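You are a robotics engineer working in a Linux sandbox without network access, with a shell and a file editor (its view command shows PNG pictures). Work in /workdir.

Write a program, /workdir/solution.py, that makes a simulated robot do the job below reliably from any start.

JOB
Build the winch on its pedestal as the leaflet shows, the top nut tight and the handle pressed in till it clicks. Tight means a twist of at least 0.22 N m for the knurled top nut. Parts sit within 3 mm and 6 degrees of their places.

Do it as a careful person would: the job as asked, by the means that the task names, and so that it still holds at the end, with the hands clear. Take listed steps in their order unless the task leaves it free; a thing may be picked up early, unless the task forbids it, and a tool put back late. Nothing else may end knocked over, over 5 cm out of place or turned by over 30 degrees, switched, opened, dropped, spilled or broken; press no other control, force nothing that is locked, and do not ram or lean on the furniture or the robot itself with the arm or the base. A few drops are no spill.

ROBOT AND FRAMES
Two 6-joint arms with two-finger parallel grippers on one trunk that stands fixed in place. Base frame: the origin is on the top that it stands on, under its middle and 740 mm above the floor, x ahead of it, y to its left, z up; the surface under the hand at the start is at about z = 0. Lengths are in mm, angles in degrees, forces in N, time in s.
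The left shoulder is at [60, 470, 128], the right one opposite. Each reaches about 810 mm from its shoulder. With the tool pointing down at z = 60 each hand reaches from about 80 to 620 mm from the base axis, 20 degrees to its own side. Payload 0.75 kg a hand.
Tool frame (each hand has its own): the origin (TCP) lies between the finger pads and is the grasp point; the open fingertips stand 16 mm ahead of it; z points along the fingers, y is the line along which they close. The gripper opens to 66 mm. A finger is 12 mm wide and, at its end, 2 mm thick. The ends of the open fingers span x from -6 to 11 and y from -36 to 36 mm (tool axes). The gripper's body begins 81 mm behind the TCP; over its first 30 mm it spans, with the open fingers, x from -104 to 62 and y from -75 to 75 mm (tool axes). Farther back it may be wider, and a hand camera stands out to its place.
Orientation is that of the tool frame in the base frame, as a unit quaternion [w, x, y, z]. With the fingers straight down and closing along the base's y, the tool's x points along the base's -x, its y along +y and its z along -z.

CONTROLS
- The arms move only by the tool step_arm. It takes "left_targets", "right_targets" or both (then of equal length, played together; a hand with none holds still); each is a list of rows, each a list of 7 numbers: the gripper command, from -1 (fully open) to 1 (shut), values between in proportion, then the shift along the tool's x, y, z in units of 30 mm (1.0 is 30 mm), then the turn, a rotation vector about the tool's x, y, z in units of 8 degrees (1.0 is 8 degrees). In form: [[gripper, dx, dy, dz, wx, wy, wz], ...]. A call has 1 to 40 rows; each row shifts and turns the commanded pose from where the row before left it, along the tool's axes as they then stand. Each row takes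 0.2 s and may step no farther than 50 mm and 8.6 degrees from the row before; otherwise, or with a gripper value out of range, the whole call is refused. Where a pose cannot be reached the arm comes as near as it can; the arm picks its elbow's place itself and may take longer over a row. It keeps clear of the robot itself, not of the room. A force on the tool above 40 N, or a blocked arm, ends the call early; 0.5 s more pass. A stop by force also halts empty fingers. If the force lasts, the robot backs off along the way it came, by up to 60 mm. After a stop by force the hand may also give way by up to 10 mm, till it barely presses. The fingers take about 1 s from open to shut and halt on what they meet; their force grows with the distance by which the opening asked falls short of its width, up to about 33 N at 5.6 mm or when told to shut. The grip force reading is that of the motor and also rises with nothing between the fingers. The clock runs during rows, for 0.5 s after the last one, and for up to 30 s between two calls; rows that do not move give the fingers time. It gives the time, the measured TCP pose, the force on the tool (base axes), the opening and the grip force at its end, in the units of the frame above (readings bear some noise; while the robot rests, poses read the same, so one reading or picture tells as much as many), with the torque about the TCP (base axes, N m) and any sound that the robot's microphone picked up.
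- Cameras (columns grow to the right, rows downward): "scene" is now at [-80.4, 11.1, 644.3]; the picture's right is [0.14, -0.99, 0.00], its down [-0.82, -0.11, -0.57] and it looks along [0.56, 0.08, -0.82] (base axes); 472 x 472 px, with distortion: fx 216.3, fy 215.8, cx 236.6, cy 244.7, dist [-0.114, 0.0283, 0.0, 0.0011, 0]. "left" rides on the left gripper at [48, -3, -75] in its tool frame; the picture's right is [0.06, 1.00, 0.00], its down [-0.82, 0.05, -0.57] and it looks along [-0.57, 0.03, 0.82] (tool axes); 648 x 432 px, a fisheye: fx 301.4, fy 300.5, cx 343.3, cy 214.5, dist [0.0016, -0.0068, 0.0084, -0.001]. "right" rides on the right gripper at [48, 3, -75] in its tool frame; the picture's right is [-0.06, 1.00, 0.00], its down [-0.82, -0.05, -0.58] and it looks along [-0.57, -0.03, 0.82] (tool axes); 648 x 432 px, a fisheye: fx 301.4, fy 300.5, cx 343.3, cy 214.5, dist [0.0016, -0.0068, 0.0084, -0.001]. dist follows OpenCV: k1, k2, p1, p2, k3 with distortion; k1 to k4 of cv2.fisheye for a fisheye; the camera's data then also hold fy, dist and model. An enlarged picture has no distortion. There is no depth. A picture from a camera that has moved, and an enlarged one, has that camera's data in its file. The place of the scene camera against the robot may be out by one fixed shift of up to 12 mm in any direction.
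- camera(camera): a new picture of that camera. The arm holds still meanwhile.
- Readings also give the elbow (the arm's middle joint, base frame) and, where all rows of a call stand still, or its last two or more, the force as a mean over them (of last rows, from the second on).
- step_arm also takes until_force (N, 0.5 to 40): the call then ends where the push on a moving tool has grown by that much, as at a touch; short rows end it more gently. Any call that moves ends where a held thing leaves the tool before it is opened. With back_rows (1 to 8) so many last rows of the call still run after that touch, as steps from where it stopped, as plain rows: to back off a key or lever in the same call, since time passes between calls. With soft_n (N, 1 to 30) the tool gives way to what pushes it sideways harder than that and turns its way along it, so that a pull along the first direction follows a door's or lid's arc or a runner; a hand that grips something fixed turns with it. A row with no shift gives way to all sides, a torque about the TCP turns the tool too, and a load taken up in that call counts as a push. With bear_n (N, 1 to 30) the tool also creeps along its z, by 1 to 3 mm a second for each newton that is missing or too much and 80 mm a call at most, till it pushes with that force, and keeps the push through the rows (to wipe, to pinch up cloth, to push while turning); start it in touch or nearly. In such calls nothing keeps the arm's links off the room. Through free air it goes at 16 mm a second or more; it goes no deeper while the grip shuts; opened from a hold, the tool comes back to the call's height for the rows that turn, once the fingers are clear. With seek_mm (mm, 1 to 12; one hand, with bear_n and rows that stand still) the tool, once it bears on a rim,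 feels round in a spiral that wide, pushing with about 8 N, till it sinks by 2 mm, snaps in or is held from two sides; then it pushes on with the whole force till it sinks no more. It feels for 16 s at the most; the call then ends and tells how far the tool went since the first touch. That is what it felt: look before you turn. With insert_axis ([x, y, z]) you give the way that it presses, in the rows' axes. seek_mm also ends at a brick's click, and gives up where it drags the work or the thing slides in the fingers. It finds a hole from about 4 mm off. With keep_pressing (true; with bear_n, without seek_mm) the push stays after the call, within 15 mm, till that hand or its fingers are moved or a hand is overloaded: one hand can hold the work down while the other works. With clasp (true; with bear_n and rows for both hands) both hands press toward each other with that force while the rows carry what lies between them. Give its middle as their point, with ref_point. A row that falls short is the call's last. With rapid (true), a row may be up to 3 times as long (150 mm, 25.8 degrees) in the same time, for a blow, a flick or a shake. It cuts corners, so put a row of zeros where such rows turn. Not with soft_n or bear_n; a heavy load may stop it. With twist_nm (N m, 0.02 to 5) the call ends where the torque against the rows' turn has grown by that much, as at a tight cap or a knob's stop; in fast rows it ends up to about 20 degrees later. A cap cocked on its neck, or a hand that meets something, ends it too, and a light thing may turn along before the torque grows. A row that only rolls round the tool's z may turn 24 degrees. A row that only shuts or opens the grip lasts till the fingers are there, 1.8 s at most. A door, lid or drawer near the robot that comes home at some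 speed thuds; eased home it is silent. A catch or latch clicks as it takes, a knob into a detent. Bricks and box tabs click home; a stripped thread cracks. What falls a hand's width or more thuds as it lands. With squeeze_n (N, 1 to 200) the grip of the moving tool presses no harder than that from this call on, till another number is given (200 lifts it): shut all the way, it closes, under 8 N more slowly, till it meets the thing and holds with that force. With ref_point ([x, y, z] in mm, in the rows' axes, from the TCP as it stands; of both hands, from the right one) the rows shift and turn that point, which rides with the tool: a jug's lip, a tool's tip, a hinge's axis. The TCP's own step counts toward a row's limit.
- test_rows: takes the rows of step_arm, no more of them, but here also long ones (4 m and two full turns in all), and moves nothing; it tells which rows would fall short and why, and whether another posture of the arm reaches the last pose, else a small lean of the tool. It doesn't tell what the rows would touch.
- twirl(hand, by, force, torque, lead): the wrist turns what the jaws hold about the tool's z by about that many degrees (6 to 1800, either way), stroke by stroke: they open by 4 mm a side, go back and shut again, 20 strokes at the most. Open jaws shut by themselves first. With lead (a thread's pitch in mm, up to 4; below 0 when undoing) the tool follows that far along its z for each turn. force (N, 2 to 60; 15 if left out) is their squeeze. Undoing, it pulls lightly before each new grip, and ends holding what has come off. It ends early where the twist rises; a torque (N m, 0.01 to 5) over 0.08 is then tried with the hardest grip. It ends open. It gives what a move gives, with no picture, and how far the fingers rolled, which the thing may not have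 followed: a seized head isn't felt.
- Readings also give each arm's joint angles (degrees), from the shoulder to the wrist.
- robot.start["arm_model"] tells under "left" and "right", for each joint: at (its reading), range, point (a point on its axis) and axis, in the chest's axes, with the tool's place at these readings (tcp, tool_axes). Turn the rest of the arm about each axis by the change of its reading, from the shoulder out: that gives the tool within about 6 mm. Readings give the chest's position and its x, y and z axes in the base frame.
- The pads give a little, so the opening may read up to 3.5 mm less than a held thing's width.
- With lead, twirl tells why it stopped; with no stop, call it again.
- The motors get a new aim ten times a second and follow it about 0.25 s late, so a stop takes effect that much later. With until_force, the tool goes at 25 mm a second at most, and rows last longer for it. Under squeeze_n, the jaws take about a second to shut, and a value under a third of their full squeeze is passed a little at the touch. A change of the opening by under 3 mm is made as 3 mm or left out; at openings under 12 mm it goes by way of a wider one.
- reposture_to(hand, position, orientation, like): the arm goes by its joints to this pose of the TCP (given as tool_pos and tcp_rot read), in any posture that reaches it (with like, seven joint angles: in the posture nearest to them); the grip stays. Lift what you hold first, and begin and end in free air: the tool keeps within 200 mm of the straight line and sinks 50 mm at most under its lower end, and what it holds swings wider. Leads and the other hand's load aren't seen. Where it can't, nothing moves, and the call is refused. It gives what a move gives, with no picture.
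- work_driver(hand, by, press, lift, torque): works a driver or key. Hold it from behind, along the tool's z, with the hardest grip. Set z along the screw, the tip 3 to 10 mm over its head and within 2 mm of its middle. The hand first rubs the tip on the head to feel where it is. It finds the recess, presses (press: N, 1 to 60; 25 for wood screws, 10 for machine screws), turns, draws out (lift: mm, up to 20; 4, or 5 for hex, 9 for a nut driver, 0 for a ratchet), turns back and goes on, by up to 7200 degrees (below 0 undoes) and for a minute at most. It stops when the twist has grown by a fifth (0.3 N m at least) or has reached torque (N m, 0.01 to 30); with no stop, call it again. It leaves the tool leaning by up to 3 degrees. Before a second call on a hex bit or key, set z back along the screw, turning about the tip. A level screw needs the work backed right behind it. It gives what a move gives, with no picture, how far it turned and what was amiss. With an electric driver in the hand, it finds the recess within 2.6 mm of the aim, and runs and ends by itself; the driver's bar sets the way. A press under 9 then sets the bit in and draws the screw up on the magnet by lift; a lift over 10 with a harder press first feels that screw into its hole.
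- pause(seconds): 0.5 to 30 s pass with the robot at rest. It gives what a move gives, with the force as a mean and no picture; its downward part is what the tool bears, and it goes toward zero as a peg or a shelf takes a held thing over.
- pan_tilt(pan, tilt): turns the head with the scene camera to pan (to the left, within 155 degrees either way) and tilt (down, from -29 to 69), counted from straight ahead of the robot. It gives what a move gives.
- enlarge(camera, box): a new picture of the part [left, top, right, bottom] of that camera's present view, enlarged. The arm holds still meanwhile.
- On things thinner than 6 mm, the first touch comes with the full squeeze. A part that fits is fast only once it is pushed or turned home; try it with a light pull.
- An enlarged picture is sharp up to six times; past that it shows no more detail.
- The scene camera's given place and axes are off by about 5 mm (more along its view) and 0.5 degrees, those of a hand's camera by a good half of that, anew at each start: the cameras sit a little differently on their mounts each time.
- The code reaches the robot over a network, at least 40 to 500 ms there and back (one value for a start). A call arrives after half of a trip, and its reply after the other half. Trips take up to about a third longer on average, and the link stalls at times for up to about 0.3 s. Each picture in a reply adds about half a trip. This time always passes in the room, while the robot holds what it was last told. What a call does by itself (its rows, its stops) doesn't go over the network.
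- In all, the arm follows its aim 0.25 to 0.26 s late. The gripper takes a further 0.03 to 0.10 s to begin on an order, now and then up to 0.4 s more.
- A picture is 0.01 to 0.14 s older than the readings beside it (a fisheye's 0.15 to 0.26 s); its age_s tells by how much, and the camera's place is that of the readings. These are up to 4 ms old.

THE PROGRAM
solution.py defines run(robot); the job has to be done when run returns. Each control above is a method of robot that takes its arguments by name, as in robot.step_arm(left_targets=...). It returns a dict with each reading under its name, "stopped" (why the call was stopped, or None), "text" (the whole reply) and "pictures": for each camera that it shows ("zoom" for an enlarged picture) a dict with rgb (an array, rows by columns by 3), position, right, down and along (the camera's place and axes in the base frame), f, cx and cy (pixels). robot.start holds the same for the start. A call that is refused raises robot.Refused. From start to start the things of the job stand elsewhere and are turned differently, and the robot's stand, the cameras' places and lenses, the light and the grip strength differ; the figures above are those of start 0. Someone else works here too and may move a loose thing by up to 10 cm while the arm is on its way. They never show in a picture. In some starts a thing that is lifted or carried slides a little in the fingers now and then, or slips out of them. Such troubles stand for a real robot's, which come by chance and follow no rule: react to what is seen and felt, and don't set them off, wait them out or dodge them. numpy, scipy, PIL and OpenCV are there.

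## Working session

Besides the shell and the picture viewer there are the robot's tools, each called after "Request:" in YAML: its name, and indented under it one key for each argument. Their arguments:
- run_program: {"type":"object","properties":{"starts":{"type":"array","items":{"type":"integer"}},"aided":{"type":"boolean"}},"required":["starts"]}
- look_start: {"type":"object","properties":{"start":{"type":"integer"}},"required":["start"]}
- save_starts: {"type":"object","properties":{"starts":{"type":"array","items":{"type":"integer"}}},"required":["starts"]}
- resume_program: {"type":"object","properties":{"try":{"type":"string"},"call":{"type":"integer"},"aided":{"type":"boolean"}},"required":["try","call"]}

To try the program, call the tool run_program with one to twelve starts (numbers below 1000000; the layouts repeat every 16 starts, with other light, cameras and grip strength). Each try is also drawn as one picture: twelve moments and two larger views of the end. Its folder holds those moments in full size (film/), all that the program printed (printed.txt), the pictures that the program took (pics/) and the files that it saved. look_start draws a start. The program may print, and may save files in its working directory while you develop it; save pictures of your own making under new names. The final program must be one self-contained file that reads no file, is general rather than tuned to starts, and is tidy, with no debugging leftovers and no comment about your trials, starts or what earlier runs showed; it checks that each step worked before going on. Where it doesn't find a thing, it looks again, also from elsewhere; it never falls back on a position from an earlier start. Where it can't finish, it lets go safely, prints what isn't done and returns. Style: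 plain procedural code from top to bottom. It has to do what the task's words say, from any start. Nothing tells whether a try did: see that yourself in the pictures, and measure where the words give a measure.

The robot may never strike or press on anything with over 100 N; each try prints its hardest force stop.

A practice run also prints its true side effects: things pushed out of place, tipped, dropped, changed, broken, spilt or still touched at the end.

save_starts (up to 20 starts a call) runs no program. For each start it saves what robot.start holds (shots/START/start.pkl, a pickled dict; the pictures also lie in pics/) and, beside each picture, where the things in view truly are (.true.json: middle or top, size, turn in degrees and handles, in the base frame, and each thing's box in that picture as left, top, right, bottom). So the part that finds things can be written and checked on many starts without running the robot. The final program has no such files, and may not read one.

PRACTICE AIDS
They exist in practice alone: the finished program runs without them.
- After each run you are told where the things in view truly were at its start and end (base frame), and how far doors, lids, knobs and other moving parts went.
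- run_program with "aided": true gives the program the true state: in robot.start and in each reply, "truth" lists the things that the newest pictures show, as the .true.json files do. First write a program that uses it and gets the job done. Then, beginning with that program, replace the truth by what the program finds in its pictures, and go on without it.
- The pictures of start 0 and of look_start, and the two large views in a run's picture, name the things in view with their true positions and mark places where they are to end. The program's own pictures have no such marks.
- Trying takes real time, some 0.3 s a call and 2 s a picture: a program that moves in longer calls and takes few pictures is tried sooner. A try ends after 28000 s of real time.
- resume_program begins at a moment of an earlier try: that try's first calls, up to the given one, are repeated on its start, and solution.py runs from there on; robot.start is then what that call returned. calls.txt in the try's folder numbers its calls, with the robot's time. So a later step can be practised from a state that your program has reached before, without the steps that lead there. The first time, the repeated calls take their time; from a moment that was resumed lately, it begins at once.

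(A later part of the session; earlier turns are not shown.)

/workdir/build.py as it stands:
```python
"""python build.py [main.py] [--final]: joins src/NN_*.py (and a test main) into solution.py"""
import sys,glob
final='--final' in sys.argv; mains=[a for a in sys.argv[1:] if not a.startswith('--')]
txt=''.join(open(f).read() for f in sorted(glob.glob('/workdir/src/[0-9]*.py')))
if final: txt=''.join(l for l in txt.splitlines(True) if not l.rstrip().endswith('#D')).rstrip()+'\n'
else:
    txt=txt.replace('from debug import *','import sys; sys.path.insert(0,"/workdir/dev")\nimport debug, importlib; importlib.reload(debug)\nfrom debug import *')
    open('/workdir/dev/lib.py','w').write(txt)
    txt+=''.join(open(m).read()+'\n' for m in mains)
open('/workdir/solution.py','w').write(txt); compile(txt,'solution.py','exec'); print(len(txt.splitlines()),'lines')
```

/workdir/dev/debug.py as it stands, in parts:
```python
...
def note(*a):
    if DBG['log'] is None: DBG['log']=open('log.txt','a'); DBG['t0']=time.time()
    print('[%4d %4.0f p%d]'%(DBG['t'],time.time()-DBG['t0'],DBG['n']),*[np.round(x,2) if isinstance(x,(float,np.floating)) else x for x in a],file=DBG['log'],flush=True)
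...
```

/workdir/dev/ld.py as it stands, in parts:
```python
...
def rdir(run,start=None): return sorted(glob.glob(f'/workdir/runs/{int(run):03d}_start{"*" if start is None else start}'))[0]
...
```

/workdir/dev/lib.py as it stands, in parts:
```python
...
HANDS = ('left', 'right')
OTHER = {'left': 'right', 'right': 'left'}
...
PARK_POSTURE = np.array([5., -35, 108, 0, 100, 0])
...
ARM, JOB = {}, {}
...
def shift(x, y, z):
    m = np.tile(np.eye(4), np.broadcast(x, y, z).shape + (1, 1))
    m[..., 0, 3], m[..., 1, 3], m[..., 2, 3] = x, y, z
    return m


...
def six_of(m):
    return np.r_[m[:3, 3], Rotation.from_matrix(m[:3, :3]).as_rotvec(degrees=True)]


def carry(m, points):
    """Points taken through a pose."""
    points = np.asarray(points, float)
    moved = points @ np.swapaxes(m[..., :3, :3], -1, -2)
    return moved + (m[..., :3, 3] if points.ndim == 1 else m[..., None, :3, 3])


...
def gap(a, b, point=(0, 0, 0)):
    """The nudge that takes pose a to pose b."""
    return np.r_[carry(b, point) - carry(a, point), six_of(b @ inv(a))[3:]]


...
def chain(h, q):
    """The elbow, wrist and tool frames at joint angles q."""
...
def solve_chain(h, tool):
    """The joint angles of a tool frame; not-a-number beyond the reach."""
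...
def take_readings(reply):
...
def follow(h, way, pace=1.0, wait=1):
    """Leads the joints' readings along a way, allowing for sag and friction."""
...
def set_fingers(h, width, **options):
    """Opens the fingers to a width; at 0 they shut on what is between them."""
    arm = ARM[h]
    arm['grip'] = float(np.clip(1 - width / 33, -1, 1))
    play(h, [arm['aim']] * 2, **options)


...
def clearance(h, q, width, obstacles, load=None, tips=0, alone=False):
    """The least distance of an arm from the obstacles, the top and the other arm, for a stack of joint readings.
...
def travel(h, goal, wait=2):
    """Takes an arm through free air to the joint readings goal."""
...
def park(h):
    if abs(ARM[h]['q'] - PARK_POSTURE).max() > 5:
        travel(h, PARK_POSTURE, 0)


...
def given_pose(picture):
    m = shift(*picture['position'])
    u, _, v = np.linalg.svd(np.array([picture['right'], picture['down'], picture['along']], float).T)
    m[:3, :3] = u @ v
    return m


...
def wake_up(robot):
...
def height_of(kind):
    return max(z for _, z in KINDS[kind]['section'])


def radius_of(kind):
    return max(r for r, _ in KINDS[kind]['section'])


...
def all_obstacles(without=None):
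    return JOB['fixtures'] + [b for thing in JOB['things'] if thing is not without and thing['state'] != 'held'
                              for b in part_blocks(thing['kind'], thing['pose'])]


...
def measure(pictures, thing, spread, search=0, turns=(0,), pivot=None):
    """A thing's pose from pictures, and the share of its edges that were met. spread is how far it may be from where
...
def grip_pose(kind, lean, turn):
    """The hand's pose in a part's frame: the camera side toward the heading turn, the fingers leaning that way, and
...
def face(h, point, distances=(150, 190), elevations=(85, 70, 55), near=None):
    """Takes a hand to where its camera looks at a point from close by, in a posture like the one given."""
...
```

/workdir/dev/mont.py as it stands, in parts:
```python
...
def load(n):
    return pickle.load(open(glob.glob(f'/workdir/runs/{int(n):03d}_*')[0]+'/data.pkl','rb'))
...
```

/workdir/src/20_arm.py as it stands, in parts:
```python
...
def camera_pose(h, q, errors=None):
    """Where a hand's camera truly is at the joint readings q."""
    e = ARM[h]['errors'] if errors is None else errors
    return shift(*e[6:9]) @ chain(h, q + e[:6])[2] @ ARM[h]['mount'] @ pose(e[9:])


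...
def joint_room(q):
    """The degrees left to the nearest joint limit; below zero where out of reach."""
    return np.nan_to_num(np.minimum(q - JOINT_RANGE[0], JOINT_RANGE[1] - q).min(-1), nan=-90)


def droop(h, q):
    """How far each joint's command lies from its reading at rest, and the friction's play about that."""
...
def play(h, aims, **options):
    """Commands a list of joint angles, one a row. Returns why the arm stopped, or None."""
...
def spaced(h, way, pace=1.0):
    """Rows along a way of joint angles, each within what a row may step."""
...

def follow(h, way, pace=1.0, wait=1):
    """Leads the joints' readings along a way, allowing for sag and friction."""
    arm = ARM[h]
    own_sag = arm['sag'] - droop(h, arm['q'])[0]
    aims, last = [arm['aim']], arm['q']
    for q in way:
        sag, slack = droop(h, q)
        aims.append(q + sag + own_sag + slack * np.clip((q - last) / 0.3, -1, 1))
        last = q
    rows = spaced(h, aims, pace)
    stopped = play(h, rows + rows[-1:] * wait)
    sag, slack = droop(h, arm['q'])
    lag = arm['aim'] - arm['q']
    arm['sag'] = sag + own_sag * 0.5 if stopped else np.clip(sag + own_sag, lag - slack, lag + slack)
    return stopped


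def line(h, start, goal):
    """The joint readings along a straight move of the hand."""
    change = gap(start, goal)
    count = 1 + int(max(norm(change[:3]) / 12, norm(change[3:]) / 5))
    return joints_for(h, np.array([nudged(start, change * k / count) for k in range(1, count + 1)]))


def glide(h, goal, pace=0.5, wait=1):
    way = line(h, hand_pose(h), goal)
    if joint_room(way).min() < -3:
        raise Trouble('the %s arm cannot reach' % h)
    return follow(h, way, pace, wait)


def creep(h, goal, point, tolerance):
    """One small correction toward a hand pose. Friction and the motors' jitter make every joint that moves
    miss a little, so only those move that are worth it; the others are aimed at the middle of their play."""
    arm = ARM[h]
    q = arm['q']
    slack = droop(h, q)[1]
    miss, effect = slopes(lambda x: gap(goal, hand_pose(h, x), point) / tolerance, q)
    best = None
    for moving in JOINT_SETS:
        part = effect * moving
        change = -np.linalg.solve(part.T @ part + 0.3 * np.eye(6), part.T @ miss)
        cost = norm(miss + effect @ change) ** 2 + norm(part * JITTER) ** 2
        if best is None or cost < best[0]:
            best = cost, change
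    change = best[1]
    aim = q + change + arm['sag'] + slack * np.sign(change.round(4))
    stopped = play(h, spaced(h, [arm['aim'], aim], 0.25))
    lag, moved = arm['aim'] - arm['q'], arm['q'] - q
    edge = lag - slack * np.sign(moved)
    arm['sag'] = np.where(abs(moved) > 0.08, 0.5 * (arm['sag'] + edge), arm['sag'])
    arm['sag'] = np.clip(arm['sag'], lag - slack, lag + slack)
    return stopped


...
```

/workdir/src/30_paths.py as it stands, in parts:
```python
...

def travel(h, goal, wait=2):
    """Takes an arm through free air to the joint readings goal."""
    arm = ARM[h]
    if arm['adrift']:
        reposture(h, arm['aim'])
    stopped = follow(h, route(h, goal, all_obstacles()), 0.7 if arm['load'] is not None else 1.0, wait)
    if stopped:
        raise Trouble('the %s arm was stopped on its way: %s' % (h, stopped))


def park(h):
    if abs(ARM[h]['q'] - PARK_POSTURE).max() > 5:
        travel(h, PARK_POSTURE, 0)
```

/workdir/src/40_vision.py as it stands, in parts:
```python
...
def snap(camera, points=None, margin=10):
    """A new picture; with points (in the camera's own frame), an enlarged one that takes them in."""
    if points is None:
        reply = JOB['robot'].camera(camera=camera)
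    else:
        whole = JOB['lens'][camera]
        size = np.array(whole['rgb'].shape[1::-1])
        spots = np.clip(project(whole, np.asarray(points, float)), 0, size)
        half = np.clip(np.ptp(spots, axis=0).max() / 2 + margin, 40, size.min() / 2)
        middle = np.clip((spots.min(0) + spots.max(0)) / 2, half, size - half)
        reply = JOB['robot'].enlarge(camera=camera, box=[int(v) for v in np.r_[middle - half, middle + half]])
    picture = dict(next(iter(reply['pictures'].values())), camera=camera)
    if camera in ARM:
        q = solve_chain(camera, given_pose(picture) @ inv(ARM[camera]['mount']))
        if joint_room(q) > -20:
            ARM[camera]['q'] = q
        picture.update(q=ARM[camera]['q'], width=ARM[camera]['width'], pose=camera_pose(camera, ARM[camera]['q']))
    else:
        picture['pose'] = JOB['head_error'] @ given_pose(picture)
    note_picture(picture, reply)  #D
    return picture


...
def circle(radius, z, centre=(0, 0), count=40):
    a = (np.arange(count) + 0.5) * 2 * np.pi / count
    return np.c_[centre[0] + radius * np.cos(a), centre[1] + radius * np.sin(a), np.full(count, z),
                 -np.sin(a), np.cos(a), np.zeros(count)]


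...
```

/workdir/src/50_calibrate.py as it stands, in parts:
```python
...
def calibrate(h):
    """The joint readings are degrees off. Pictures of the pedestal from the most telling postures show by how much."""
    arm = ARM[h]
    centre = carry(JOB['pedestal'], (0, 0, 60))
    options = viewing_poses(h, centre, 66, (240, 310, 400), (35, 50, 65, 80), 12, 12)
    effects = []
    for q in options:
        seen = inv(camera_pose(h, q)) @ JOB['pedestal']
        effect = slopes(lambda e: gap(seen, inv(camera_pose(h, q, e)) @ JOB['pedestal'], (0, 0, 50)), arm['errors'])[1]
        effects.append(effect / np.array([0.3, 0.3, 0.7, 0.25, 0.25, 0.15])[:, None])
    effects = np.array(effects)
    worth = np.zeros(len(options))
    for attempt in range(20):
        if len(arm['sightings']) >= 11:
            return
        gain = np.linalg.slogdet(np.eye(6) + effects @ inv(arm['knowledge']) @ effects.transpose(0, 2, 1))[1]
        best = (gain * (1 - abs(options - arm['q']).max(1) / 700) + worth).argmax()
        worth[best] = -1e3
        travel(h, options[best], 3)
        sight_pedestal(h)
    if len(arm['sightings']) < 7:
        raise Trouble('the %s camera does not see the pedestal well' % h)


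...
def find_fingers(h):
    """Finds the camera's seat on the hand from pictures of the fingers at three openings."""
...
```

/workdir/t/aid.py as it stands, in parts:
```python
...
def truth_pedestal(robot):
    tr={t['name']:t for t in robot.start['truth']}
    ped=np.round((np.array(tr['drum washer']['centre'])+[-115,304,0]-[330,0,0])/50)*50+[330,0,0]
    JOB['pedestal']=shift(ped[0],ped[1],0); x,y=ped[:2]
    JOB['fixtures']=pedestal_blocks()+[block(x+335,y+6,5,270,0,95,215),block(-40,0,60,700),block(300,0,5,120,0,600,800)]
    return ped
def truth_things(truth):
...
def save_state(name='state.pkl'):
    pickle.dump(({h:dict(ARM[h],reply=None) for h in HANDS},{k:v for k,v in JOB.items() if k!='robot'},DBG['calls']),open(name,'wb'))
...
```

View /workdir/v/a.png

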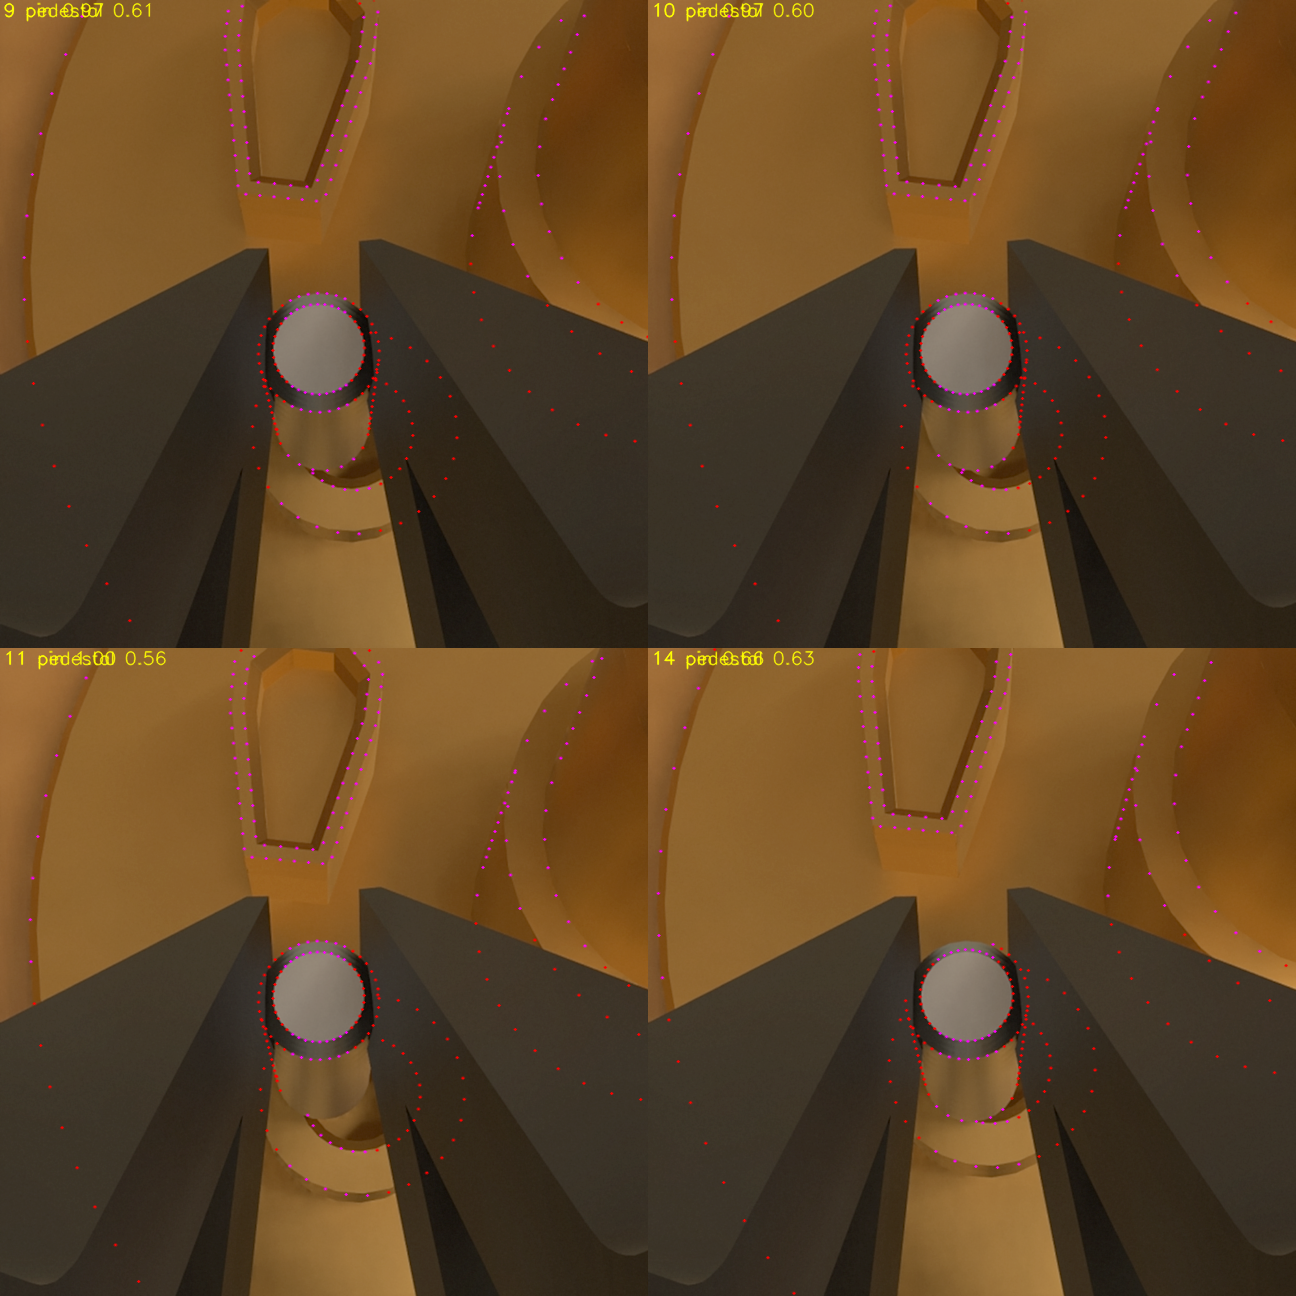

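```bash
cd /workdir && cat > /tmp/s4.py <<'E'
import sys,os; sys.path.insert(0,'/workdir/dev'); os.makedirs('/tmp/fk',exist_ok=True); os.chdir('/tmp/fk'); os.system('rm -rf fit log.txt')
from sect import *; from ld import *
A,J,_=pickle.load(open(rdir(14,2)+'/state0.pkl','rb')); JOB.update(J); ARM.update(A)
JOB['base']=dict(kind='pedestal',pose=JOB['pedestal'],state='built'); ims=[]; JOB['things']=[]
for n in (8,9,10,11,18,19):
    p=pk(14,2,n); H=p['pose']@inv(ARM['right']['eye']); t=dict(kind='pin',pose=H@inv(grip_pose('pin',40,0)),state='loose')
    at,share=measure([p],t,[3,3,2,3,3,.01],4)
    print(n,carry(inv(p['pose'])@at,(0,0,30)),carry(inv(p['pose'])@at,(0,0,0)),at[:3,3],share,p['f'],p['cx'],p['cy'],p['q'],[ (x['centre'],x['tilt']) for x in p['truth'] if 'pin' in x['name']])
E
python /tmp/s4.py
```

```text
8 [  2.92 -12.75  93.1 ] [  4.21 -10.32 122.97] [329.33 -12.96  50.93] 0.8372093023255814 2358.4 253.2 636.2 [ 74.62  45.63  55.   -40.17  90.7  -75.59] [([330.0, -12.0, 66.0], 1), ([545.0, 47.0, 15.0], 0)]
9 [  2.96 -12.61  92.13] [  4.21 -10.27 122.01] [330.86 -13.66  40.23] 0.6842105263157895 1423.4 273.6 543.6 [ 74.6   45.91  56.94 -40.65  88.69 -74.19] [([331.0, -13.0, 55.0], 0), ([545.0, 47.0, 15.0], 0)]
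10 [  2.91 -12.61  92.19] [  4.4  -10.24 122.06] [330.72 -13.88  40.08] 0.7 1423.4 273.6 543.6 [ 74.57  46.2   56.4  -40.57  89.14 -74.46] [([331.0, -13.0, 55.0], 1), ([545.0, 47.0, 15.0], 0)]
11 [  2.96 -12.64  92.15] [  4.21 -10.22 122.03] [332.42 -13.87  40.69] 0.7631578947368421 1423.4 273.6 543.6 [ 74.29  46.08  56.35 -40.29  88.97 -74.45] [([333.0, -13.0, 55.0], 1), ([545.0, 47.0, 15.0], 0)]
18 [  2.83 -11.84  92.07] [  4.06  -9.37 121.94] [330.72 -82.59  54.7 ] 0.8125 2362.2 252.6 620.4 [ 43.61  11.77 112.48  49.44  37.15  92.92] [([330.0, -15.0, 40.0], 0), ([331.0, -83.0, 70.0], 0), ([445.0, -195.0, 65.0], 0)]
19 [  2.79 -11.85  91.84] [  3.96  -9.45 121.72] [329.38 -85.01  39.94] 0.7555555555555555 1427.6 276.0 533.7 [ 43.55  13.24 113.41  50.93  36.11  90.57] [([330.0, -15.0, 40.0], 0), ([329.0, -85.0, 55.0], 1), ([445.0, -195.0, 65.0], 0)]
```

```bash
cd /workdir && cat > t/m3.py <<'E'
def run(robot):
    wake_up(robot); ped=truth_pedestal(robot); JOB['base']=dict(kind='pedestal',pose=JOB['pedestal'],state='built')
    for h in HANDS: park(h)
    h='right'
    for q in ([74.6,35,56.94,-40.65,88.69,-74.19],[43.55,0,113.41,50.93,36.11,90.57],[30,0,80,0,90,0]):
        travel(h,np.array(q,float))
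        for w in (66,8):
            set_fingers(h,w); follow(h,[ARM[h]['q']+0.3],wait=0)
            t0=ARM[h]['tool']; q0=ARM[h]['q']; r=ARM[h]['reply']
            p=robot.camera(camera=h); P=p['pictures'][h]; e=robot.enlarge(camera=h,box=[250,130,400,280])['pictures']['zoom']
            r2=robot.pause(seconds=0.5); take_readings(r2)
            print(w,six_of(inv(t0)@given_pose(P)@inv(ARM[h]['mount'])),six_of(inv(t0)@given_pose(e)@inv(ARM[h]['mount'])),six_of(inv(t0)@ARM[h]['tool']))
    print(r['right_tcp_rot'],P['position'],P['right'],e['position'],e['right'],list(p.keys()))
E
python build.py t/aid.py t/m3.py
```

```text
1348 lines
```

Request:
run_program:
  starts: [2]
  aided: true

```text
start 2: the program ran to its end; ended at 56 s after 38 calls; force stops 0; side effects: none; picture: runs/015_start2/film.png
truly, at the start (base frame, mm): gear pin middle [319.0, -367.0, 15.0], turned 167.0 degrees; gear middle [540.0, -288.0, 6.0], turned -173.0 degrees; gear pin middle [545.0, 47.0, 15.0], turned -89.0 degrees; gear middle [507.0, -121.0, 6.0], turned -17.0 degrees; pawl middle [272.0, -248.0, 7.0], turned 91.0 degrees; pawl middle [344.0, -246.0, 7.0], turned 6.0 degrees; pawl middle [334.0, -152.0, 7.0], turned -161.0 degrees; pawl middle [250.0, -204.0, 7.0], turned -159.0 degrees; drum washer middle [445.0, -354.0, 15.0], turned -90.0 degrees; roller cage middle [441.0, 31.0, 12.0], turned -104.0 degrees; roller cage middle [139.0, -280.0, 12.0], turned -128.0 degrees; spacer middle [267.0, -442.0, 5.0], turned -159.0 degrees; drum middle [299.0, 147.0, 50.0], turned 152.0 degrees; deep jaw middle [610.0, 273.0, 17.0], turned 4.0 degrees; stripper ring middle [88.0, 103.0, 5.0], turned 174.0 degrees; flat jaw middle [146.0, 311.0,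 8.0], turned 63.0 degrees
truly, at the end (base frame, mm): gear pin middle [319.0, -367.0, 15.0], turned 167.0 degrees; gear middle [540.0, -288.0, 6.0], turned -173.0 degrees; gear pin middle [545.0, 47.0, 15.0], turned -89.0 degrees; gear middle [507.0, -121.0, 6.0], turned -17.0 degrees; pawl middle [272.0, -248.0, 7.0], turned 91.0 degrees; pawl middle [344.0, -246.0, 7.0], turned 6.0 degrees; pawl middle [334.0, -152.0, 7.0], turned -161.0 degrees; pawl middle [250.0, -204.0, 7.0], turned -159.0 degrees; drum washer middle [445.0, -354.0, 15.0], turned -90.0 degrees; roller cage middle [441.0, 31.0, 12.0], turned -104.0 degrees; roller cage middle [139.0, -280.0, 12.0], turned -128.0 degrees; spacer middle [267.0, -442.0, 5.0], turned -159.0 degrees; drum middle [299.0, 147.0, 50.0], turned 152.0 degrees; deep jaw middle [610.0, 273.0, 17.0], turned 4.0 degrees; stripper ring middle [88.0, 103.0, 5.0], turned 174.0 degrees; flat jaw middle [146.0, 311.0, 8.0], turned 63.0 degrees
66 [-0.09 -1.8   0.45  0.1   0.09 -0.07] [-0.11 -1.65  0.54  0.07  0.09 -0.08] [-0.42  0.    0.44 -0.17  0.06 -0.18]
8 [ 0.1  -1.4   0.05  0.14  0.1   0.04] [-0.   -1.44  0.11  0.13  0.1   0.02] [-0.44  0.16  0.26  0.   -0.    0.  ]
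66 [ 0.23 -0.89  0.56  0.1   0.09 -0.07] [ 0.16 -1.03  0.61  0.11  0.08 -0.06] [-0.55 -0.94  0.17  0.16 -0.14  0.05]
8 [ 0.52 -0.7   0.34 -0.06  0.1   0.01] [ 0.52 -1.07  0.59 -0.    0.08  0.1 ] [-0.21 -0.98  0.42  0.02 -0.08  0.17]
66 [ 0.14 -0.21 -0.12  0.   -0.    0.07] [ 0.18 -0.21  0.    0.    0.02  0.07] [ 0.23  0.32  0.47 -0.03  0.11  0.  ]
8 [ 0.13 -0.2   0.51 -0.08  0.06 -0.1 ] [ 0.11 -0.11  0.63 -0.09  0.08 -0.11] [ 0.31  0.22  0.77 -0.07  0.22 -0.1 ]
[0.06, -0.261, 0.963, 0.025] [ 340.6 -294.1  339.8] [-0.46  0.89  0.03] [ 340.6 -294.   339.7] [-0.46  0.89  0.03] ['stopped', 'text', 'taken', 'truth', 'pictures']
```

```bash
cd /workdir && cat > t/m3.py <<'E'
def run(robot):
    wake_up(robot); ped=truth_pedestal(robot); JOB['base']=dict(kind='pedestal',pose=JOB['pedestal'],state='built')
    for h in HANDS: park(h)
    h='right'; D=[]; rng=np.random.default_rng(1)
    while len(D)<16:
        q=rng.uniform((0,-20,40,-90,40,-150),(75,30,110,90,115,150))
        if clearance(h,q,66,all_obstacles())[0]<50: continue
        travel(h,q,0); follow(h,[ARM[h]['q']+0.3],wait=0)
        r=ARM[h]['reply']; p=robot.camera(camera=h)['pictures'][h]; r2=robot.pause(seconds=0.5); r3=robot.pause(seconds=1.5); p2=robot.camera(camera=h)['pictures'][h];r4=robot.pause(seconds=0.5)
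        D.append([{k:v for k,v in x.items() if k not in('rgb','truth','pictures')} for x in (r,p,r2,r3,p2,r4)])
    pickle.dump((D,ARM[h]['mount']),open('D.pkl','wb'))
E
python build.py t/aid.py t/m3.py
```

```text
1346 lines
```

Request:
run_program:
  starts: [2]
  aided: true

```text
start 2: the program ran to its end; ended at 180 s after 116 calls; force stops 0; side effects: none; picture: runs/016_start2/film.png
truly, at the start (base frame, mm): gear pin middle [319.0, -367.0, 15.0], turned 167.0 degrees; gear middle [540.0, -288.0, 6.0], turned -173.0 degrees; gear pin middle [545.0, 47.0, 15.0], turned -89.0 degrees; gear middle [507.0, -121.0, 6.0], turned -17.0 degrees; pawl middle [272.0, -248.0, 7.0], turned 91.0 degrees; pawl middle [344.0, -246.0, 7.0], turned 6.0 degrees; pawl middle [334.0, -152.0, 7.0], turned -161.0 degrees; pawl middle [250.0, -204.0, 7.0], turned -159.0 degrees; drum washer middle [445.0, -354.0, 15.0], turned -90.0 degrees; roller cage middle [441.0, 31.0, 12.0], turned -104.0 degrees; roller cage middle [139.0, -280.0, 12.0], turned -128.0 degrees; spacer middle [267.0, -442.0, 5.0], turned -159.0 degrees; drum middle [299.0, 147.0, 50.0], turned 152.0 degrees; deep jaw middle [610.0, 273.0, 17.0], turned 4.0 degrees; stripper ring middle [88.0, 103.0, 5.0], turned 174.0 degrees; flat jaw middle [146.0, 311.0, 8.0], turned 63.0 degrees
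truly, at the end (base frame, mm): gear middle [540.0, -288.0, 6.0], turned -173.0 degrees; gear pin middle [545.0, 47.0, 15.0], turned -89.0 degrees; gear middle [507.0, -121.0, 6.0], turned -17.0 degrees; drum washer middle [445.0, -354.0, 15.0], turned -90.0 degrees; roller cage middle [441.0, 31.0, 12.0], turned -104.0 degrees; roller cage middle [139.0, -280.0, 12.0], turned -128.0 degrees; spacer middle [267.0, -442.0, 5.0], turned -159.0 degrees; drum middle [299.0, 147.0, 50.0], turned 152.0 degrees; deep jaw middle [610.0, 273.0, 17.0], turned 4.0 degrees; stripper ring middle [88.0, 103.0, 5.0], turned 174.0 degrees; flat jaw middle [146.0, 311.0, 8.0], turned 63.0 degrees; feeder arm middle [134.0, -49.0, 5.0], turned 173.0 degrees; spindle middle [445.0, -195.0, 65.0], turned -90.0 degrees; knurled top nut middle [317.0, 301.0, 6.0], turned -107.0 degrees; lock-in handle middle [460.0, 236.0, 69.0], turned 90.0 degrees
```

```bash
cd /workdir && cat > /tmp/s5.py <<'E'
import sys; sys.path.insert(0,'/workdir/dev')
from lib import *
D,M=pickle.load(open('/workdir/runs/016_start2/D.pkl','rb')); h='right'
def T(r):
    t=shift(*r[h+'_tool_pos']); t[:3,:3]=Rotation.from_quat(np.roll(r[h+'_tcp_rot'],-1)).as_matrix(); return t
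print(six_of(M))
for r,p,r2,r3,p2,r4 in D:
    print(gap(T(r),T(r2))[:3],gap(T(r2),T(r3))[:3],gap(T(r3),T(r4))[:3],'|',gap(given_pose(p),given_pose(p2))[:3],'|',(inv(T(r4))@given_pose(p2))[:3,3],gap(T(r4)@M,given_pose(p2)))
E
python /tmp/s5.py
```

```text
[ 47.09   3.59 -74.59 -26.94 -28.54  90.22]
[-0.5 -0.1 -0.8] [ 0.1  0.8 -0.7] [ 0.   0.1 -0.5] | [-0.1  0.3 -0.9] | [ 47.22   2.67 -75.03] [ 0.55 -0.39 -0.79  0.07 -0.08  0.06]
[ 0.   0.2 -0.5] [-0.1  0.  -0.7] [-0.1  0.1 -0.3] | [-0.4  0.4 -0.7] | [ 46.93   3.21 -75.37] [-0.59  0.42  0.52  0.16 -0.01 -0.03]
[-0.2  0.  -0.8] [-0.1  0.1 -0.5] [-0.3  0.3 -0.6] | [ 0.1  0.1 -1. ] | [ 47.96   2.92 -74.99] [-0.07  1.13 -0.29  0.21 -0.09  0.08]
[-0.1 -0.7 -1.7] [-0.2  0.1 -0.4] [-0.3  0.3 -1.4] | [-0.2  0.1 -0.9] | [ 47.55   3.69 -75.04] [-0.5   0.24  0.34  0.09 -0.05 -0.18]
[-0.1  0.1 -0.5] [ 0.2  0.4 -1.3] [-0.1  0.  -0.3] | [ 0.5  0.3 -1.5] | [ 47.31   3.07 -75.07] [-0.39 -0.37  0.51  0.18 -0.04 -0.02]
[ 0.   0.2 -0.7] [ 0.2  0.2 -0.5] [ 0.1  0.2 -0.4] | [ 0.4  0.1 -0.9] | [ 47.99   3.1  -75.47] [-0.17  1.07 -0.81  0.12 -0.01 -0.01]
[-0.3  0.5 -1.1] [-0.2 -0.1 -0.4] [-0.2 -0.2 -0.1] | [-0.1  0.  -0.9] | [ 47.59   3.46 -74.76] [-0.51  0.12  0.15  0.1  -0.03  0.01]
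[-0.1  0.1 -0.3] [-0.2  0.1 -0.2] [-0.1  0.1 -0.2] | [ 0.  -0.1 -0.4] | [ 47.18   2.32 -74.92] [ 0.46 -0.71 -1.01  0.09 -0.15  0.  ]
[-0.4 -0.1 -1.8] [-0.1  0.2 -0.3] [ 0.   0.  -0.1] | [ 0.   0.3 -0.5] | [ 47.53   2.33 -74.55] [ 1.28 -0.08 -0.37  0.06 -0.06 -0.04]
[-0.1  0.7 -1.5] [-0.1  0.1 -0.4] [ 0.   0.1 -0.1] | [-0.2  0.1 -0.6] | [ 48.26   2.69 -75.16] [-0.61  0.39 -1.41  0.1   0.06 -0.06]
[-0.1 -0.1 -1.5] [ 0.   0.6 -0.3] [-0.1  0.2 -0.5] | [ 0.   0.7 -0.6] | [ 46.91   2.98 -74.92] [-0.15  0.49  0.51  0.11 -0.2  -0.02]
[ 0.1  0.2 -0.4] [ 0.   0.2 -0.1] [ 0.3  0.4 -0.1] | [ 0.1  0.3 -0.2] | [ 47.44   3.53 -75.33] [-0.78 -0.21 -0.15  0.07 -0.05 -0.02]
[ 0.   0.1 -0.7] [-0.1  0.1 -0.5] [-0.1  0.  -0.4] | [-0.1  0.1 -0.6] | [ 47.15   3.04 -74.87] [ 0.23 -0.57 -0.11 -0.08 -0.04 -0.  ]
[ 0.3  1.1 -1.5] [ 0.   0.4 -0.5] [ 0.1  0.4 -0.3] | [-0.2  0.6 -0.9] | [ 48.05   2.64 -75.09] [-0.19 -0.4  -1.37  0.08 -0.06  0.05]
[ 0.6  0.7 -2.2] [ 0.   0.1 -0.2] [-0.1  0.1 -0.2] | [-0.1  0.3 -0.3] | [ 47.1    3.28 -74.74] [ 0.16 -0.23  0.22 -0.07 -0.   -0.06]
[ 0.3  0.3 -1. ] [ 0.2 -0.1 -0.9] [ 0.2  0.  -0.4] | [ 0.2  0.2 -0.8] | [ 47.89   3.34 -75.45] [-1.09  0.14 -0.48  0.17 -0.06  0.1 ]
```

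```bash
cd /workdir && cat >> /tmp/s5.py <<'E'
print()
X=[]
for r,p,r2,r3,p2,r4 in D:
    qj=np.delete(r3[h+'_joint angles'],2)
    X.append(np.r_[six_of(inv(T(r3))@given_pose(p2)),six_of(inv(T(r))@given_pose(p))]); print(X[-1][:3],X[-1][6:9],solve_chain(h,T(r3)),solve_chain(h,T(r3))-qj,r3['time_s']-r2['time_s'],r4['time_s']-r3['time_s'])
print(np.mean(X,0),np.std(X,0))
for n in range(16):
    s=pickle.load(open(f'/workdir/shots/{n}/start.pkl','rb')); print(n,six_of(inv(T(s))@given_pose(s['pictures'][h])))
E
python /tmp/s5.py | tail -34
```

```text
[ 47.58   2.37 -74.86] [ 47.7    2.13 -74.63] [ 38.55  27.39  50.46  80.41  63.93 -22.5 ] [-0.05 -0.11  0.06  0.11  0.03  0.1 ] 2.299999999999999 1.8000000000000007
[ 47.04   3.64 -75.44] [ 47.18   3.85 -75.04] [ 62.5    0.45  79.8  -83.24  97.3   11.49] [ 0.   -0.15  0.1   0.06  0.    0.09] 2.3000000000000007 1.6999999999999993
[ 48.31   2.12 -74.71] [ 48.25   1.79 -74.56] [ 15.33  -6.07  93.76 -39.15  76.52 144.5 ] [ 0.03 -0.07 -0.04  0.05  0.12  0.  ] 2.299999999999997 1.8000000000000043
[ 47.84   2.51 -74.35] [ 47.71   1.78 -73.68] [ 73.05  16.37  79.15 -39.85  52.87 142.18] [ 0.05 -0.13  0.05 -0.05  0.07  0.08] 2.3000000000000043 1.7999999999999972
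[ 47.15   3.15 -74.81] [ 47.11   3.23 -74.32] [ 39.12 -13.75  84.14  49.76  86.17 125.34] [ 0.02 -0.05  0.04 -0.04  0.07  0.04] 2.3999999999999986 1.6000000000000014
[ 48.43   3.02 -75.57] [ 48.54   2.67 -75.92] [  3.16   7.01  73.01 -77.28  88.43 105.98] [ 0.06 -0.09  0.11 -0.08  0.03  0.08] 2.200000000000003 1.7999999999999972
[ 47.56   3.36 -74.76] [ 47.97   3.46 -74.24] [44.97 -6.52 99.54  1.7  78.69 75.59] [ 0.07 -0.12  0.14 -0.1  -0.11  0.09] 2.299999999999997 1.7999999999999972
[ 47.07   2.34 -74.81] [ 47.07   2.22 -74.46] [ 14.78 -15.52 100.84  65.1  105.72  -8.27] [-0.12 -0.12  0.14  0.1   0.02  0.03] 2.3999999999999915 1.7000000000000028
[ 47.59   2.33 -74.47] [ 48.6    2.51 -73.36] [ 21.31 -19.08  85.91  40.34 103.26 -64.93] [ 0.01 -0.08  0.11  0.04  0.06 -0.03] 2.299999999999997 1.7000000000000028
[ 48.4    2.69 -75.18] [ 49.63   2.2  -75.45] [ 68.03   1.45  82.16 -84.56  91.04 126.13] [ 0.03 -0.15  0.16 -0.06  0.04  0.13] 2.299999999999997 1.7999999999999972
[ 46.41   3.12 -74.85] [ 46.03   3.53 -74.42] [ 63.16 -15.97  98.   -60.09  68.57 -53.92] [-0.04 -0.17  0.1   0.11 -0.03 -0.02] 2.299999999999997 1.7999999999999972
[ 47.01   3.72 -75.14] [ 46.86   3.96 -75.29] [ 52.18 -10.17  67.66 -88.26  60.48 -23.9 ] [ 0.08 -0.17  0.26 -0.06 -0.02  0.1 ] 2.200000000000017 1.799999999999983
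[ 47.44   2.68 -74.54] [ 47.35   2.49 -74.21] [  8.17  11.65  68.35  39.84  89.11 -19.74] [-0.03 -0.15  0.05 -0.06  0.01  0.06] 2.299999999999983 1.8000000000000114
[ 48.47   3.02 -74.94] [ 49.58   2.76 -74.58] [ 75.72  -7.42  58.36 -76.13  60.13  80.41] [ 0.02 -0.22  0.26 -0.03 -0.07  0.11] 2.3000000000000114 1.799999999999983
[ 47.16   3.47 -74.61] [ 47.09   3.59 -72.83] [ 52.8  -12.71  66.48 -13.69  89.72 -12.41] [-0.1  -0.21  0.18  0.11 -0.18 -0.01] 2.3000000000000114 1.6999999999999886
[ 48.24   3.5  -75.13] [ 48.66   3.62 -74.86] [  7.64  -9.78  60.65 -32.01  64.05  22.91] [ 0.04 -0.08  0.15 -0.11  0.05  0.11] 2.4000000000000057 1.6999999999999886
[ 47.61   2.94 -74.89 -26.88 -28.53  90.22  47.83   2.86 -74.49 -26.84 -28.42  90.24] [0.6  0.5  0.33 0.07 0.06 0.06 0.96 0.72 0.75 0.11 0.16 0.1 ]
0 [ 47.78   2.54 -74.69 -26.99 -28.53  90.19]
1 [ 46.94   2.83 -74.81 -26.92 -28.42  90.23]
2 [ 47.09   3.59 -74.59 -26.94 -28.54  90.22]
3 [ 48.19   3.3  -74.58 -26.87 -28.56  90.25]
4 [ 47.52   3.33 -74.8  -26.85 -28.4   90.18]
5 [ 48.09   3.2  -74.67 -26.91 -28.39  90.11]
6 [ 47.29   3.09 -74.78 -26.86 -28.57  90.15]
7 [ 47.06   3.07 -74.71 -26.96 -28.49  90.15]
8 [ 46.48   2.84 -74.39 -26.93 -28.42  90.2 ]
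9 [ 47.73   2.09 -74.48 -27.05 -28.47  90.3 ]
10 [ 46.92   3.17 -74.69 -26.68 -28.48  90.13]
11 [ 47.02   2.58 -74.6  -26.75 -28.41  90.19]
12 [ 47.99   2.88 -75.08 -26.83 -28.5   90.3 ]
13 [ 47.84   3.04 -74.87 -26.79 -28.48  90.16]
14 [ 47.8    2.2  -74.78 -26.95 -28.6   90.16]
15 [ 47.92   3.08 -74.79 -26.89 -28.49  90.29]
```

```bash
cd /workdir && cat > /tmp/s6.py <<'E'
import sys; sys.path.insert(0,'/workdir/dev')
from lib import *
D,M=pickle.load(open('/workdir/runs/016_start2/D.pkl','rb')); h='right'
def T(r):
    t=shift(*r[h+'_tool_pos']); t[:3,:3]=Rotation.from_quat(np.roll(r[h+'_tcp_rot'],-1)).as_matrix(); return t
X=[]
for r,p,r2,r3,p2,r4 in D:
    F=chain(h,np.delete(r3[h+'_joint angles'],2))[2]
    X.append(np.r_[six_of(inv(F)@given_pose(p2)),gap(F,T(r3))]); print(X[-1])
print(np.mean(X,0),'\n',np.std(X,0))
print(D[0][3]['text'])
print({k:v for k,v in D[0][4].items()})
E
python /tmp/s6.py; python - <<'E'
import pickle,numpy as np
s=pickle.load(open('/workdir/shots/2/start.pkl','rb')); print(s['arm_model']['right'])
E
```

```text
[ 47.3    3.24 -75.45 -27.07 -28.57  90.18  -0.14  -0.62   0.96   0.08   0.13   0.  ]
[ 47.68   3.2  -75.44 -26.88 -28.57  90.41  -0.39  -0.67   0.19   0.15  -0.01  -0.  ]
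[ 47.98   2.17 -75.33 -26.82 -28.53  90.3   -0.49   0.11   0.48   0.05  -0.    -0.05]
[ 47.71   2.75 -75.35 -26.94 -28.4   90.28  -0.43  -0.37   0.88   0.06  -0.03  -0.04]
[ 46.98   2.79 -74.79 -26.87 -28.56  90.2   -0.38  -0.3   -0.14  -0.08   0.02   0.02]
[ 48.18   2.76 -75.97 -26.88 -28.53  90.29  -0.4    0.35   0.27  -0.06  -0.05   0.  ]
[ 47.88   2.99 -74.66 -26.96 -28.52  90.23  -0.32  -0.16  -0.06  -0.    -0.12  -0.02]
[ 47.66   2.4  -75.03 -27.   -28.54  90.2   -0.3   -0.45   0.19   0.07   0.07  -0.1 ]
[ 47.74   2.88 -74.3  -27.01 -28.54  90.17  -0.71  -0.13  -0.19  -0.     0.06   0.09]
[ 47.71   2.34 -75.31 -26.86 -28.67  90.37  -0.44  -0.7    0.29   0.08  -0.09  -0.03]
[ 47.1    3.64 -75.15 -26.81 -28.58  90.34  -0.34  -0.77   0.1    0.1    0.06   0.01]
[ 47.23   3.91 -75.74 -26.94 -28.63  90.27  -0.61   0.03  -0.35  -0.01  -0.01   0.09]
[ 47.78   3.14 -75.35 -26.99 -28.62  90.17  -0.44  -0.44   0.72  -0.04  -0.06  -0.08]
[ 47.95   2.48 -75.56 -26.93 -28.62  90.35  -0.42  -0.86   0.11   0.06  -0.03   0.06]
[ 47.74   3.18 -75.13 -26.99 -28.69  90.26  -0.21  -0.66   0.47   0.2   -0.08   0.01]
[ 48.72   3.43 -75.33 -26.87 -28.54  90.3   -0.38  -0.07  -0.48   0.01   0.06  -0.08]
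[ 47.71   2.96 -75.24 -26.93 -28.57  90.27  -0.4   -0.36   0.22   0.04  -0.01  -0.01] 
 [0.41 0.47 0.4  0.07 0.07 0.07 0.13 0.34 0.4  0.07 0.07 0.05]
time_s: 13.7
left_tool_pos: [246.5, 453.5, 298.4]
left_tcp_rot: [0.06, 0.047, 0.997, -0.001]
left_force: [1.6, 0.5, 0.8]
left_mean force: [0.68, 0.57, 0.8]
left_moment: [-0.02, 0.03, -0.01]
left_grip_width: 66.0
left_finger_force: 0.0
left_joint angles: [5.3, -35.0, 0.0, 107.8, -0.2, 100.4, -0.2]
left_elbow: [-63.0, 480.9, 407.9]
right_tool_pos: [400.7, 28.0, 419.1]
right_tcp_rot: [0.158, -0.299, 0.661, 0.669]
right_force: [0.9, 0.2, -0.1]
right_mean force: [0.37, 0.22, 0.87]
right_moment: [-0.01, -0.04, -0.03]
right_grip_width: 66.0
right_finger_force: 0.1
right_joint angles: [38.6, 27.5, 0.0, 50.4, 80.3, 63.9, -22.6]
right_elbow: [209.0, -351.0, 366.9]
chest position: [-0.0, 0.0, 127.9]
chest axes: [[1.0, 0.0, 0.0], [0.0, 1.0, 0.0], [0.0, 0.0, 1.0]]
head pan, tilt: [-1.2, 58.4]
{'position': array([376.9, -54.3, 396. ]), 'right': array([-0.56, -0.06,  0.82]), 'down': array([ 0.77, -0.41,  0.49]), 'along': array([0.31, 0.91, 0.28]), 'f': 301.4, 'cx': 343.3, 'cy': 214.5, 'fy': 300.5, 'dist': array([ 0.  , -0.01,  0.01, -0.  ]), 'model': 'fisheye', 'age_s': 0.226}
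{'at': [26.82, -15.65, 0.0, 93.41, -0.02, 103.31, 26.7], 'range': [[-175.0, 175.0], [-104.0, 70.0], [0.0, 0.0], [2.0, 178.0], [-175.0, 175.0], [-105.0, 126.0], [-175.0, 175.0]], 'point': [[60.0, -470.0, -48.0], [60.0, -470.0, 0.0], [60.0, -470.0, 0.0], [39.0, -480.6, 305.0], [213.4, -392.4, 347.4], [300.6, -348.3, 368.5], [298.9, -349.2, 263.8]], 'axis': [[0.0, 0.0, 1.0], [-0.4513, 0.8924, 0.0], [0.0, 0.0, 0.0], [-0.4513, 0.8924, 0.0], [0.8721, 0.441, 0.2119], [-0.4512, 0.8924, -0.0003], [-0.0166, -0.0088, -0.9998]], 'slides': [False, False, False, False, False, False, False], 'tcp': [297.4, -350.1, 168.8], 'tool_axes': [[-0.9999, -0.0012, 0.0158], [-0.0014, 1.0, -0.0088], [-0.0158, -0.0088, -0.9998]]}
```

```bash
cd /workdir
python - <<'E'
s=open('src/40_vision.py').read()
s=s.replace("""        q = solve_chain(camera, given_pose(picture) @ inv(ARM[camera]['mount']))
        if joint_room(q) > -20:
            ARM[camera]['q'] = q
""","")
open('src/40_vision.py','w').write(s)
s=open('src/20_arm.py').read()
a=s.index('def follow('); b=s.index('def line(')
s=s[:a]+'''def follow(h, way, pace=1.0, wait=2):
    """Leads the joints' readings along a way, allowing for sag and friction. At the end each joint is aimed at the
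    middle of its play, where it does not creep."""
    arm = ARM[h]
    own_sag = arm['sag'] - droop(h, arm['q'])[0]
    aims, last = [arm['aim']], arm['q']
    for q in way:
        sag, slack = droop(h, q)
        aims.append(q + sag + own_sag + slack * np.clip((q - last) / 0.3, -1, 1))
        last = q
    stopped = play(h, spaced(h, aims, pace) + aims[-1:] * wait + [last + sag + own_sag])
    lag = aims[-1] - arm['q']
    arm['sag'] = droop(h, arm['q'])[0] + own_sag / 2 if stopped else np.clip(sag + own_sag, lag - slack, lag + slack)
    return stopped


'''+s[b:]
s=s.replace("def glide(h, goal, pace=0.5, wait=1):","def glide(h, goal, pace=0.5, wait=2):")
s=s.replace("""    stopped = play(h, spaced(h, [arm['aim'], aim], 0.25))
    lag, moved = arm['aim'] - arm['q'], arm['q'] - q
""","""    stopped = play(h, spaced(h, [arm['aim'], aim], 0.25) + [aim] * 2 + [q + change + arm['sag']])
    lag, moved = aim - arm['q'], arm['q'] - q
""")
open('src/20_arm.py','w').write(s)
s=open('src/30_paths.py').read()
s=s.replace("def travel(h, goal, wait=2):","def travel(h, goal):").replace("0.7 if arm['load'] is not None else 1.0, wait)","0.7 if arm['load'] is not None else 1.0, 3)").replace("travel(h, PARK_POSTURE, 0)","travel(h, PARK_POSTURE)")
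open('src/30_paths.py','w').write(s)
s=open('src/50_calibrate.py').read()
s=s.replace("travel(h, options[best], 3)","travel(h, options[best])")
open('src/50_calibrate.py','w').write(s)
E
cat > t/m4.py <<'E'
def all_truth():
    tr={}
    for p in pickle.load(open('/workdir/runs/007_start2/data.pkl','rb'))['pics']:
        for t in p['truth'] or []: tr[(t['name'],tuple(t['centre']))]=t
    return tr.values()
def run(robot):
    wake_up(robot); ped=truth_pedestal(robot); JOB['base']=dict(kind='pedestal',pose=JOB['pedestal'],state='built')
    for h in HANDS: park(h)
    for h in HANDS:
        find_fingers(h); calibrate(h); park(h)
    JOB['fixtures'].pop(); truth_things(all_truth()); save_state()
    seen=set(); L=[]
    items=[(t['kind'],t['pose'],height_of(t['kind']),radius_of(t['kind'])+(30 if t['kind']=='feeder' else 4)) for t in JOB['things']]
    items+=[('head',shift(460,138,0),55,35),('grip',shift(460,332,0),130,40),('post',JOB['pedestal'],183,25),('handle',shift(460,236,0),60,125)]
    for kind,at,top,r in items:
        if kind in seen: continue
        seen.add(kind); h='left' if at[1,3]>0 else 'right'; park(OTHER[h])
        for el in ((88,80),(55,50),(25,20,30)):
            try: face(h,carry(at,(0,0,top*0.7)),(130+r*1.5,160+r*1.5),el)
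            except Trouble as e: note(kind,el,e); continue
            p=snap(h,carry(inv(camera_pose(h,ARM[h]['q']))@at,np.vstack([circle(r,top),circle(r,0 if kind!='post' else 160)])[:,:3]),3)
            L.append((kind,at,p['n']))
    pickle.dump(L,open('L.pkl','wb'))
E
python build.py t/aid.py t/m4.py
```

```text
1354 lines
```

Request:
run_program:
  starts: [2]
  aided: true

```text
start 2: the program ran to its end; ended at 404 s after 173 calls; force stops 0; side effects: none; picture: runs/017_start2/film.png
truly, at the start (base frame, mm): gear pin middle [319.0, -367.0, 15.0], turned 167.0 degrees; gear middle [540.0, -288.0, 6.0], turned -173.0 degrees; gear pin middle [545.0, 47.0, 15.0], turned -89.0 degrees; gear middle [507.0, -121.0, 6.0], turned -17.0 degrees; pawl middle [272.0, -248.0, 7.0], turned 91.0 degrees; pawl middle [344.0, -246.0, 7.0], turned 6.0 degrees; pawl middle [334.0, -152.0, 7.0], turned -161.0 degrees; pawl middle [250.0, -204.0, 7.0], turned -159.0 degrees; drum washer middle [445.0, -354.0, 15.0], turned -90.0 degrees; roller cage middle [441.0, 31.0, 12.0], turned -104.0 degrees; roller cage middle [139.0, -280.0, 12.0], turned -128.0 degrees; spacer middle [267.0, -442.0, 5.0], turned -159.0 degrees; drum middle [299.0, 147.0, 50.0], turned 152.0 degrees; deep jaw middle [610.0, 273.0, 17.0], turned 4.0 degrees; stripper ring middle [88.0, 103.0, 5.0], turned 174.0 degrees; flat jaw middle [146.0, 311.0, 8.0], turned 63.0 degrees
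truly, at the end (base frame, mm): gear pin middle [319.0, -367.0, 15.0], turned 167.0 degrees; gear middle [540.0, -288.0, 6.0], turned -173.0 degrees; gear pin middle [545.0, 47.0, 15.0], turned -89.0 degrees; gear middle [507.0, -121.0, 6.0], turned -17.0 degrees; pawl middle [272.0, -248.0, 7.0], turned 91.0 degrees; pawl middle [344.0, -246.0, 7.0], turned 6.0 degrees; pawl middle [334.0, -152.0, 7.0], turned -161.0 degrees; pawl middle [250.0, -204.0, 7.0], turned -159.0 degrees; drum washer middle [445.0, -354.0, 15.0], turned -90.0 degrees; roller cage middle [441.0, 31.0, 12.0], turned -104.0 degrees; roller cage middle [139.0, -303.0, 12.0], turned -140.0 degrees; spacer middle [267.0, -442.0, 5.0], turned -159.0 degrees; drum middle [299.0, 147.0, 50.0], turned 152.0 degrees; deep jaw middle [610.0, 273.0, 17.0], turned 4.0 degrees; stripper ring middle [88.0, 103.0, 5.0], turned 174.0 degrees; flat jaw middle [102.0, 269.0, 8.0], turned 63.0 degrees
```

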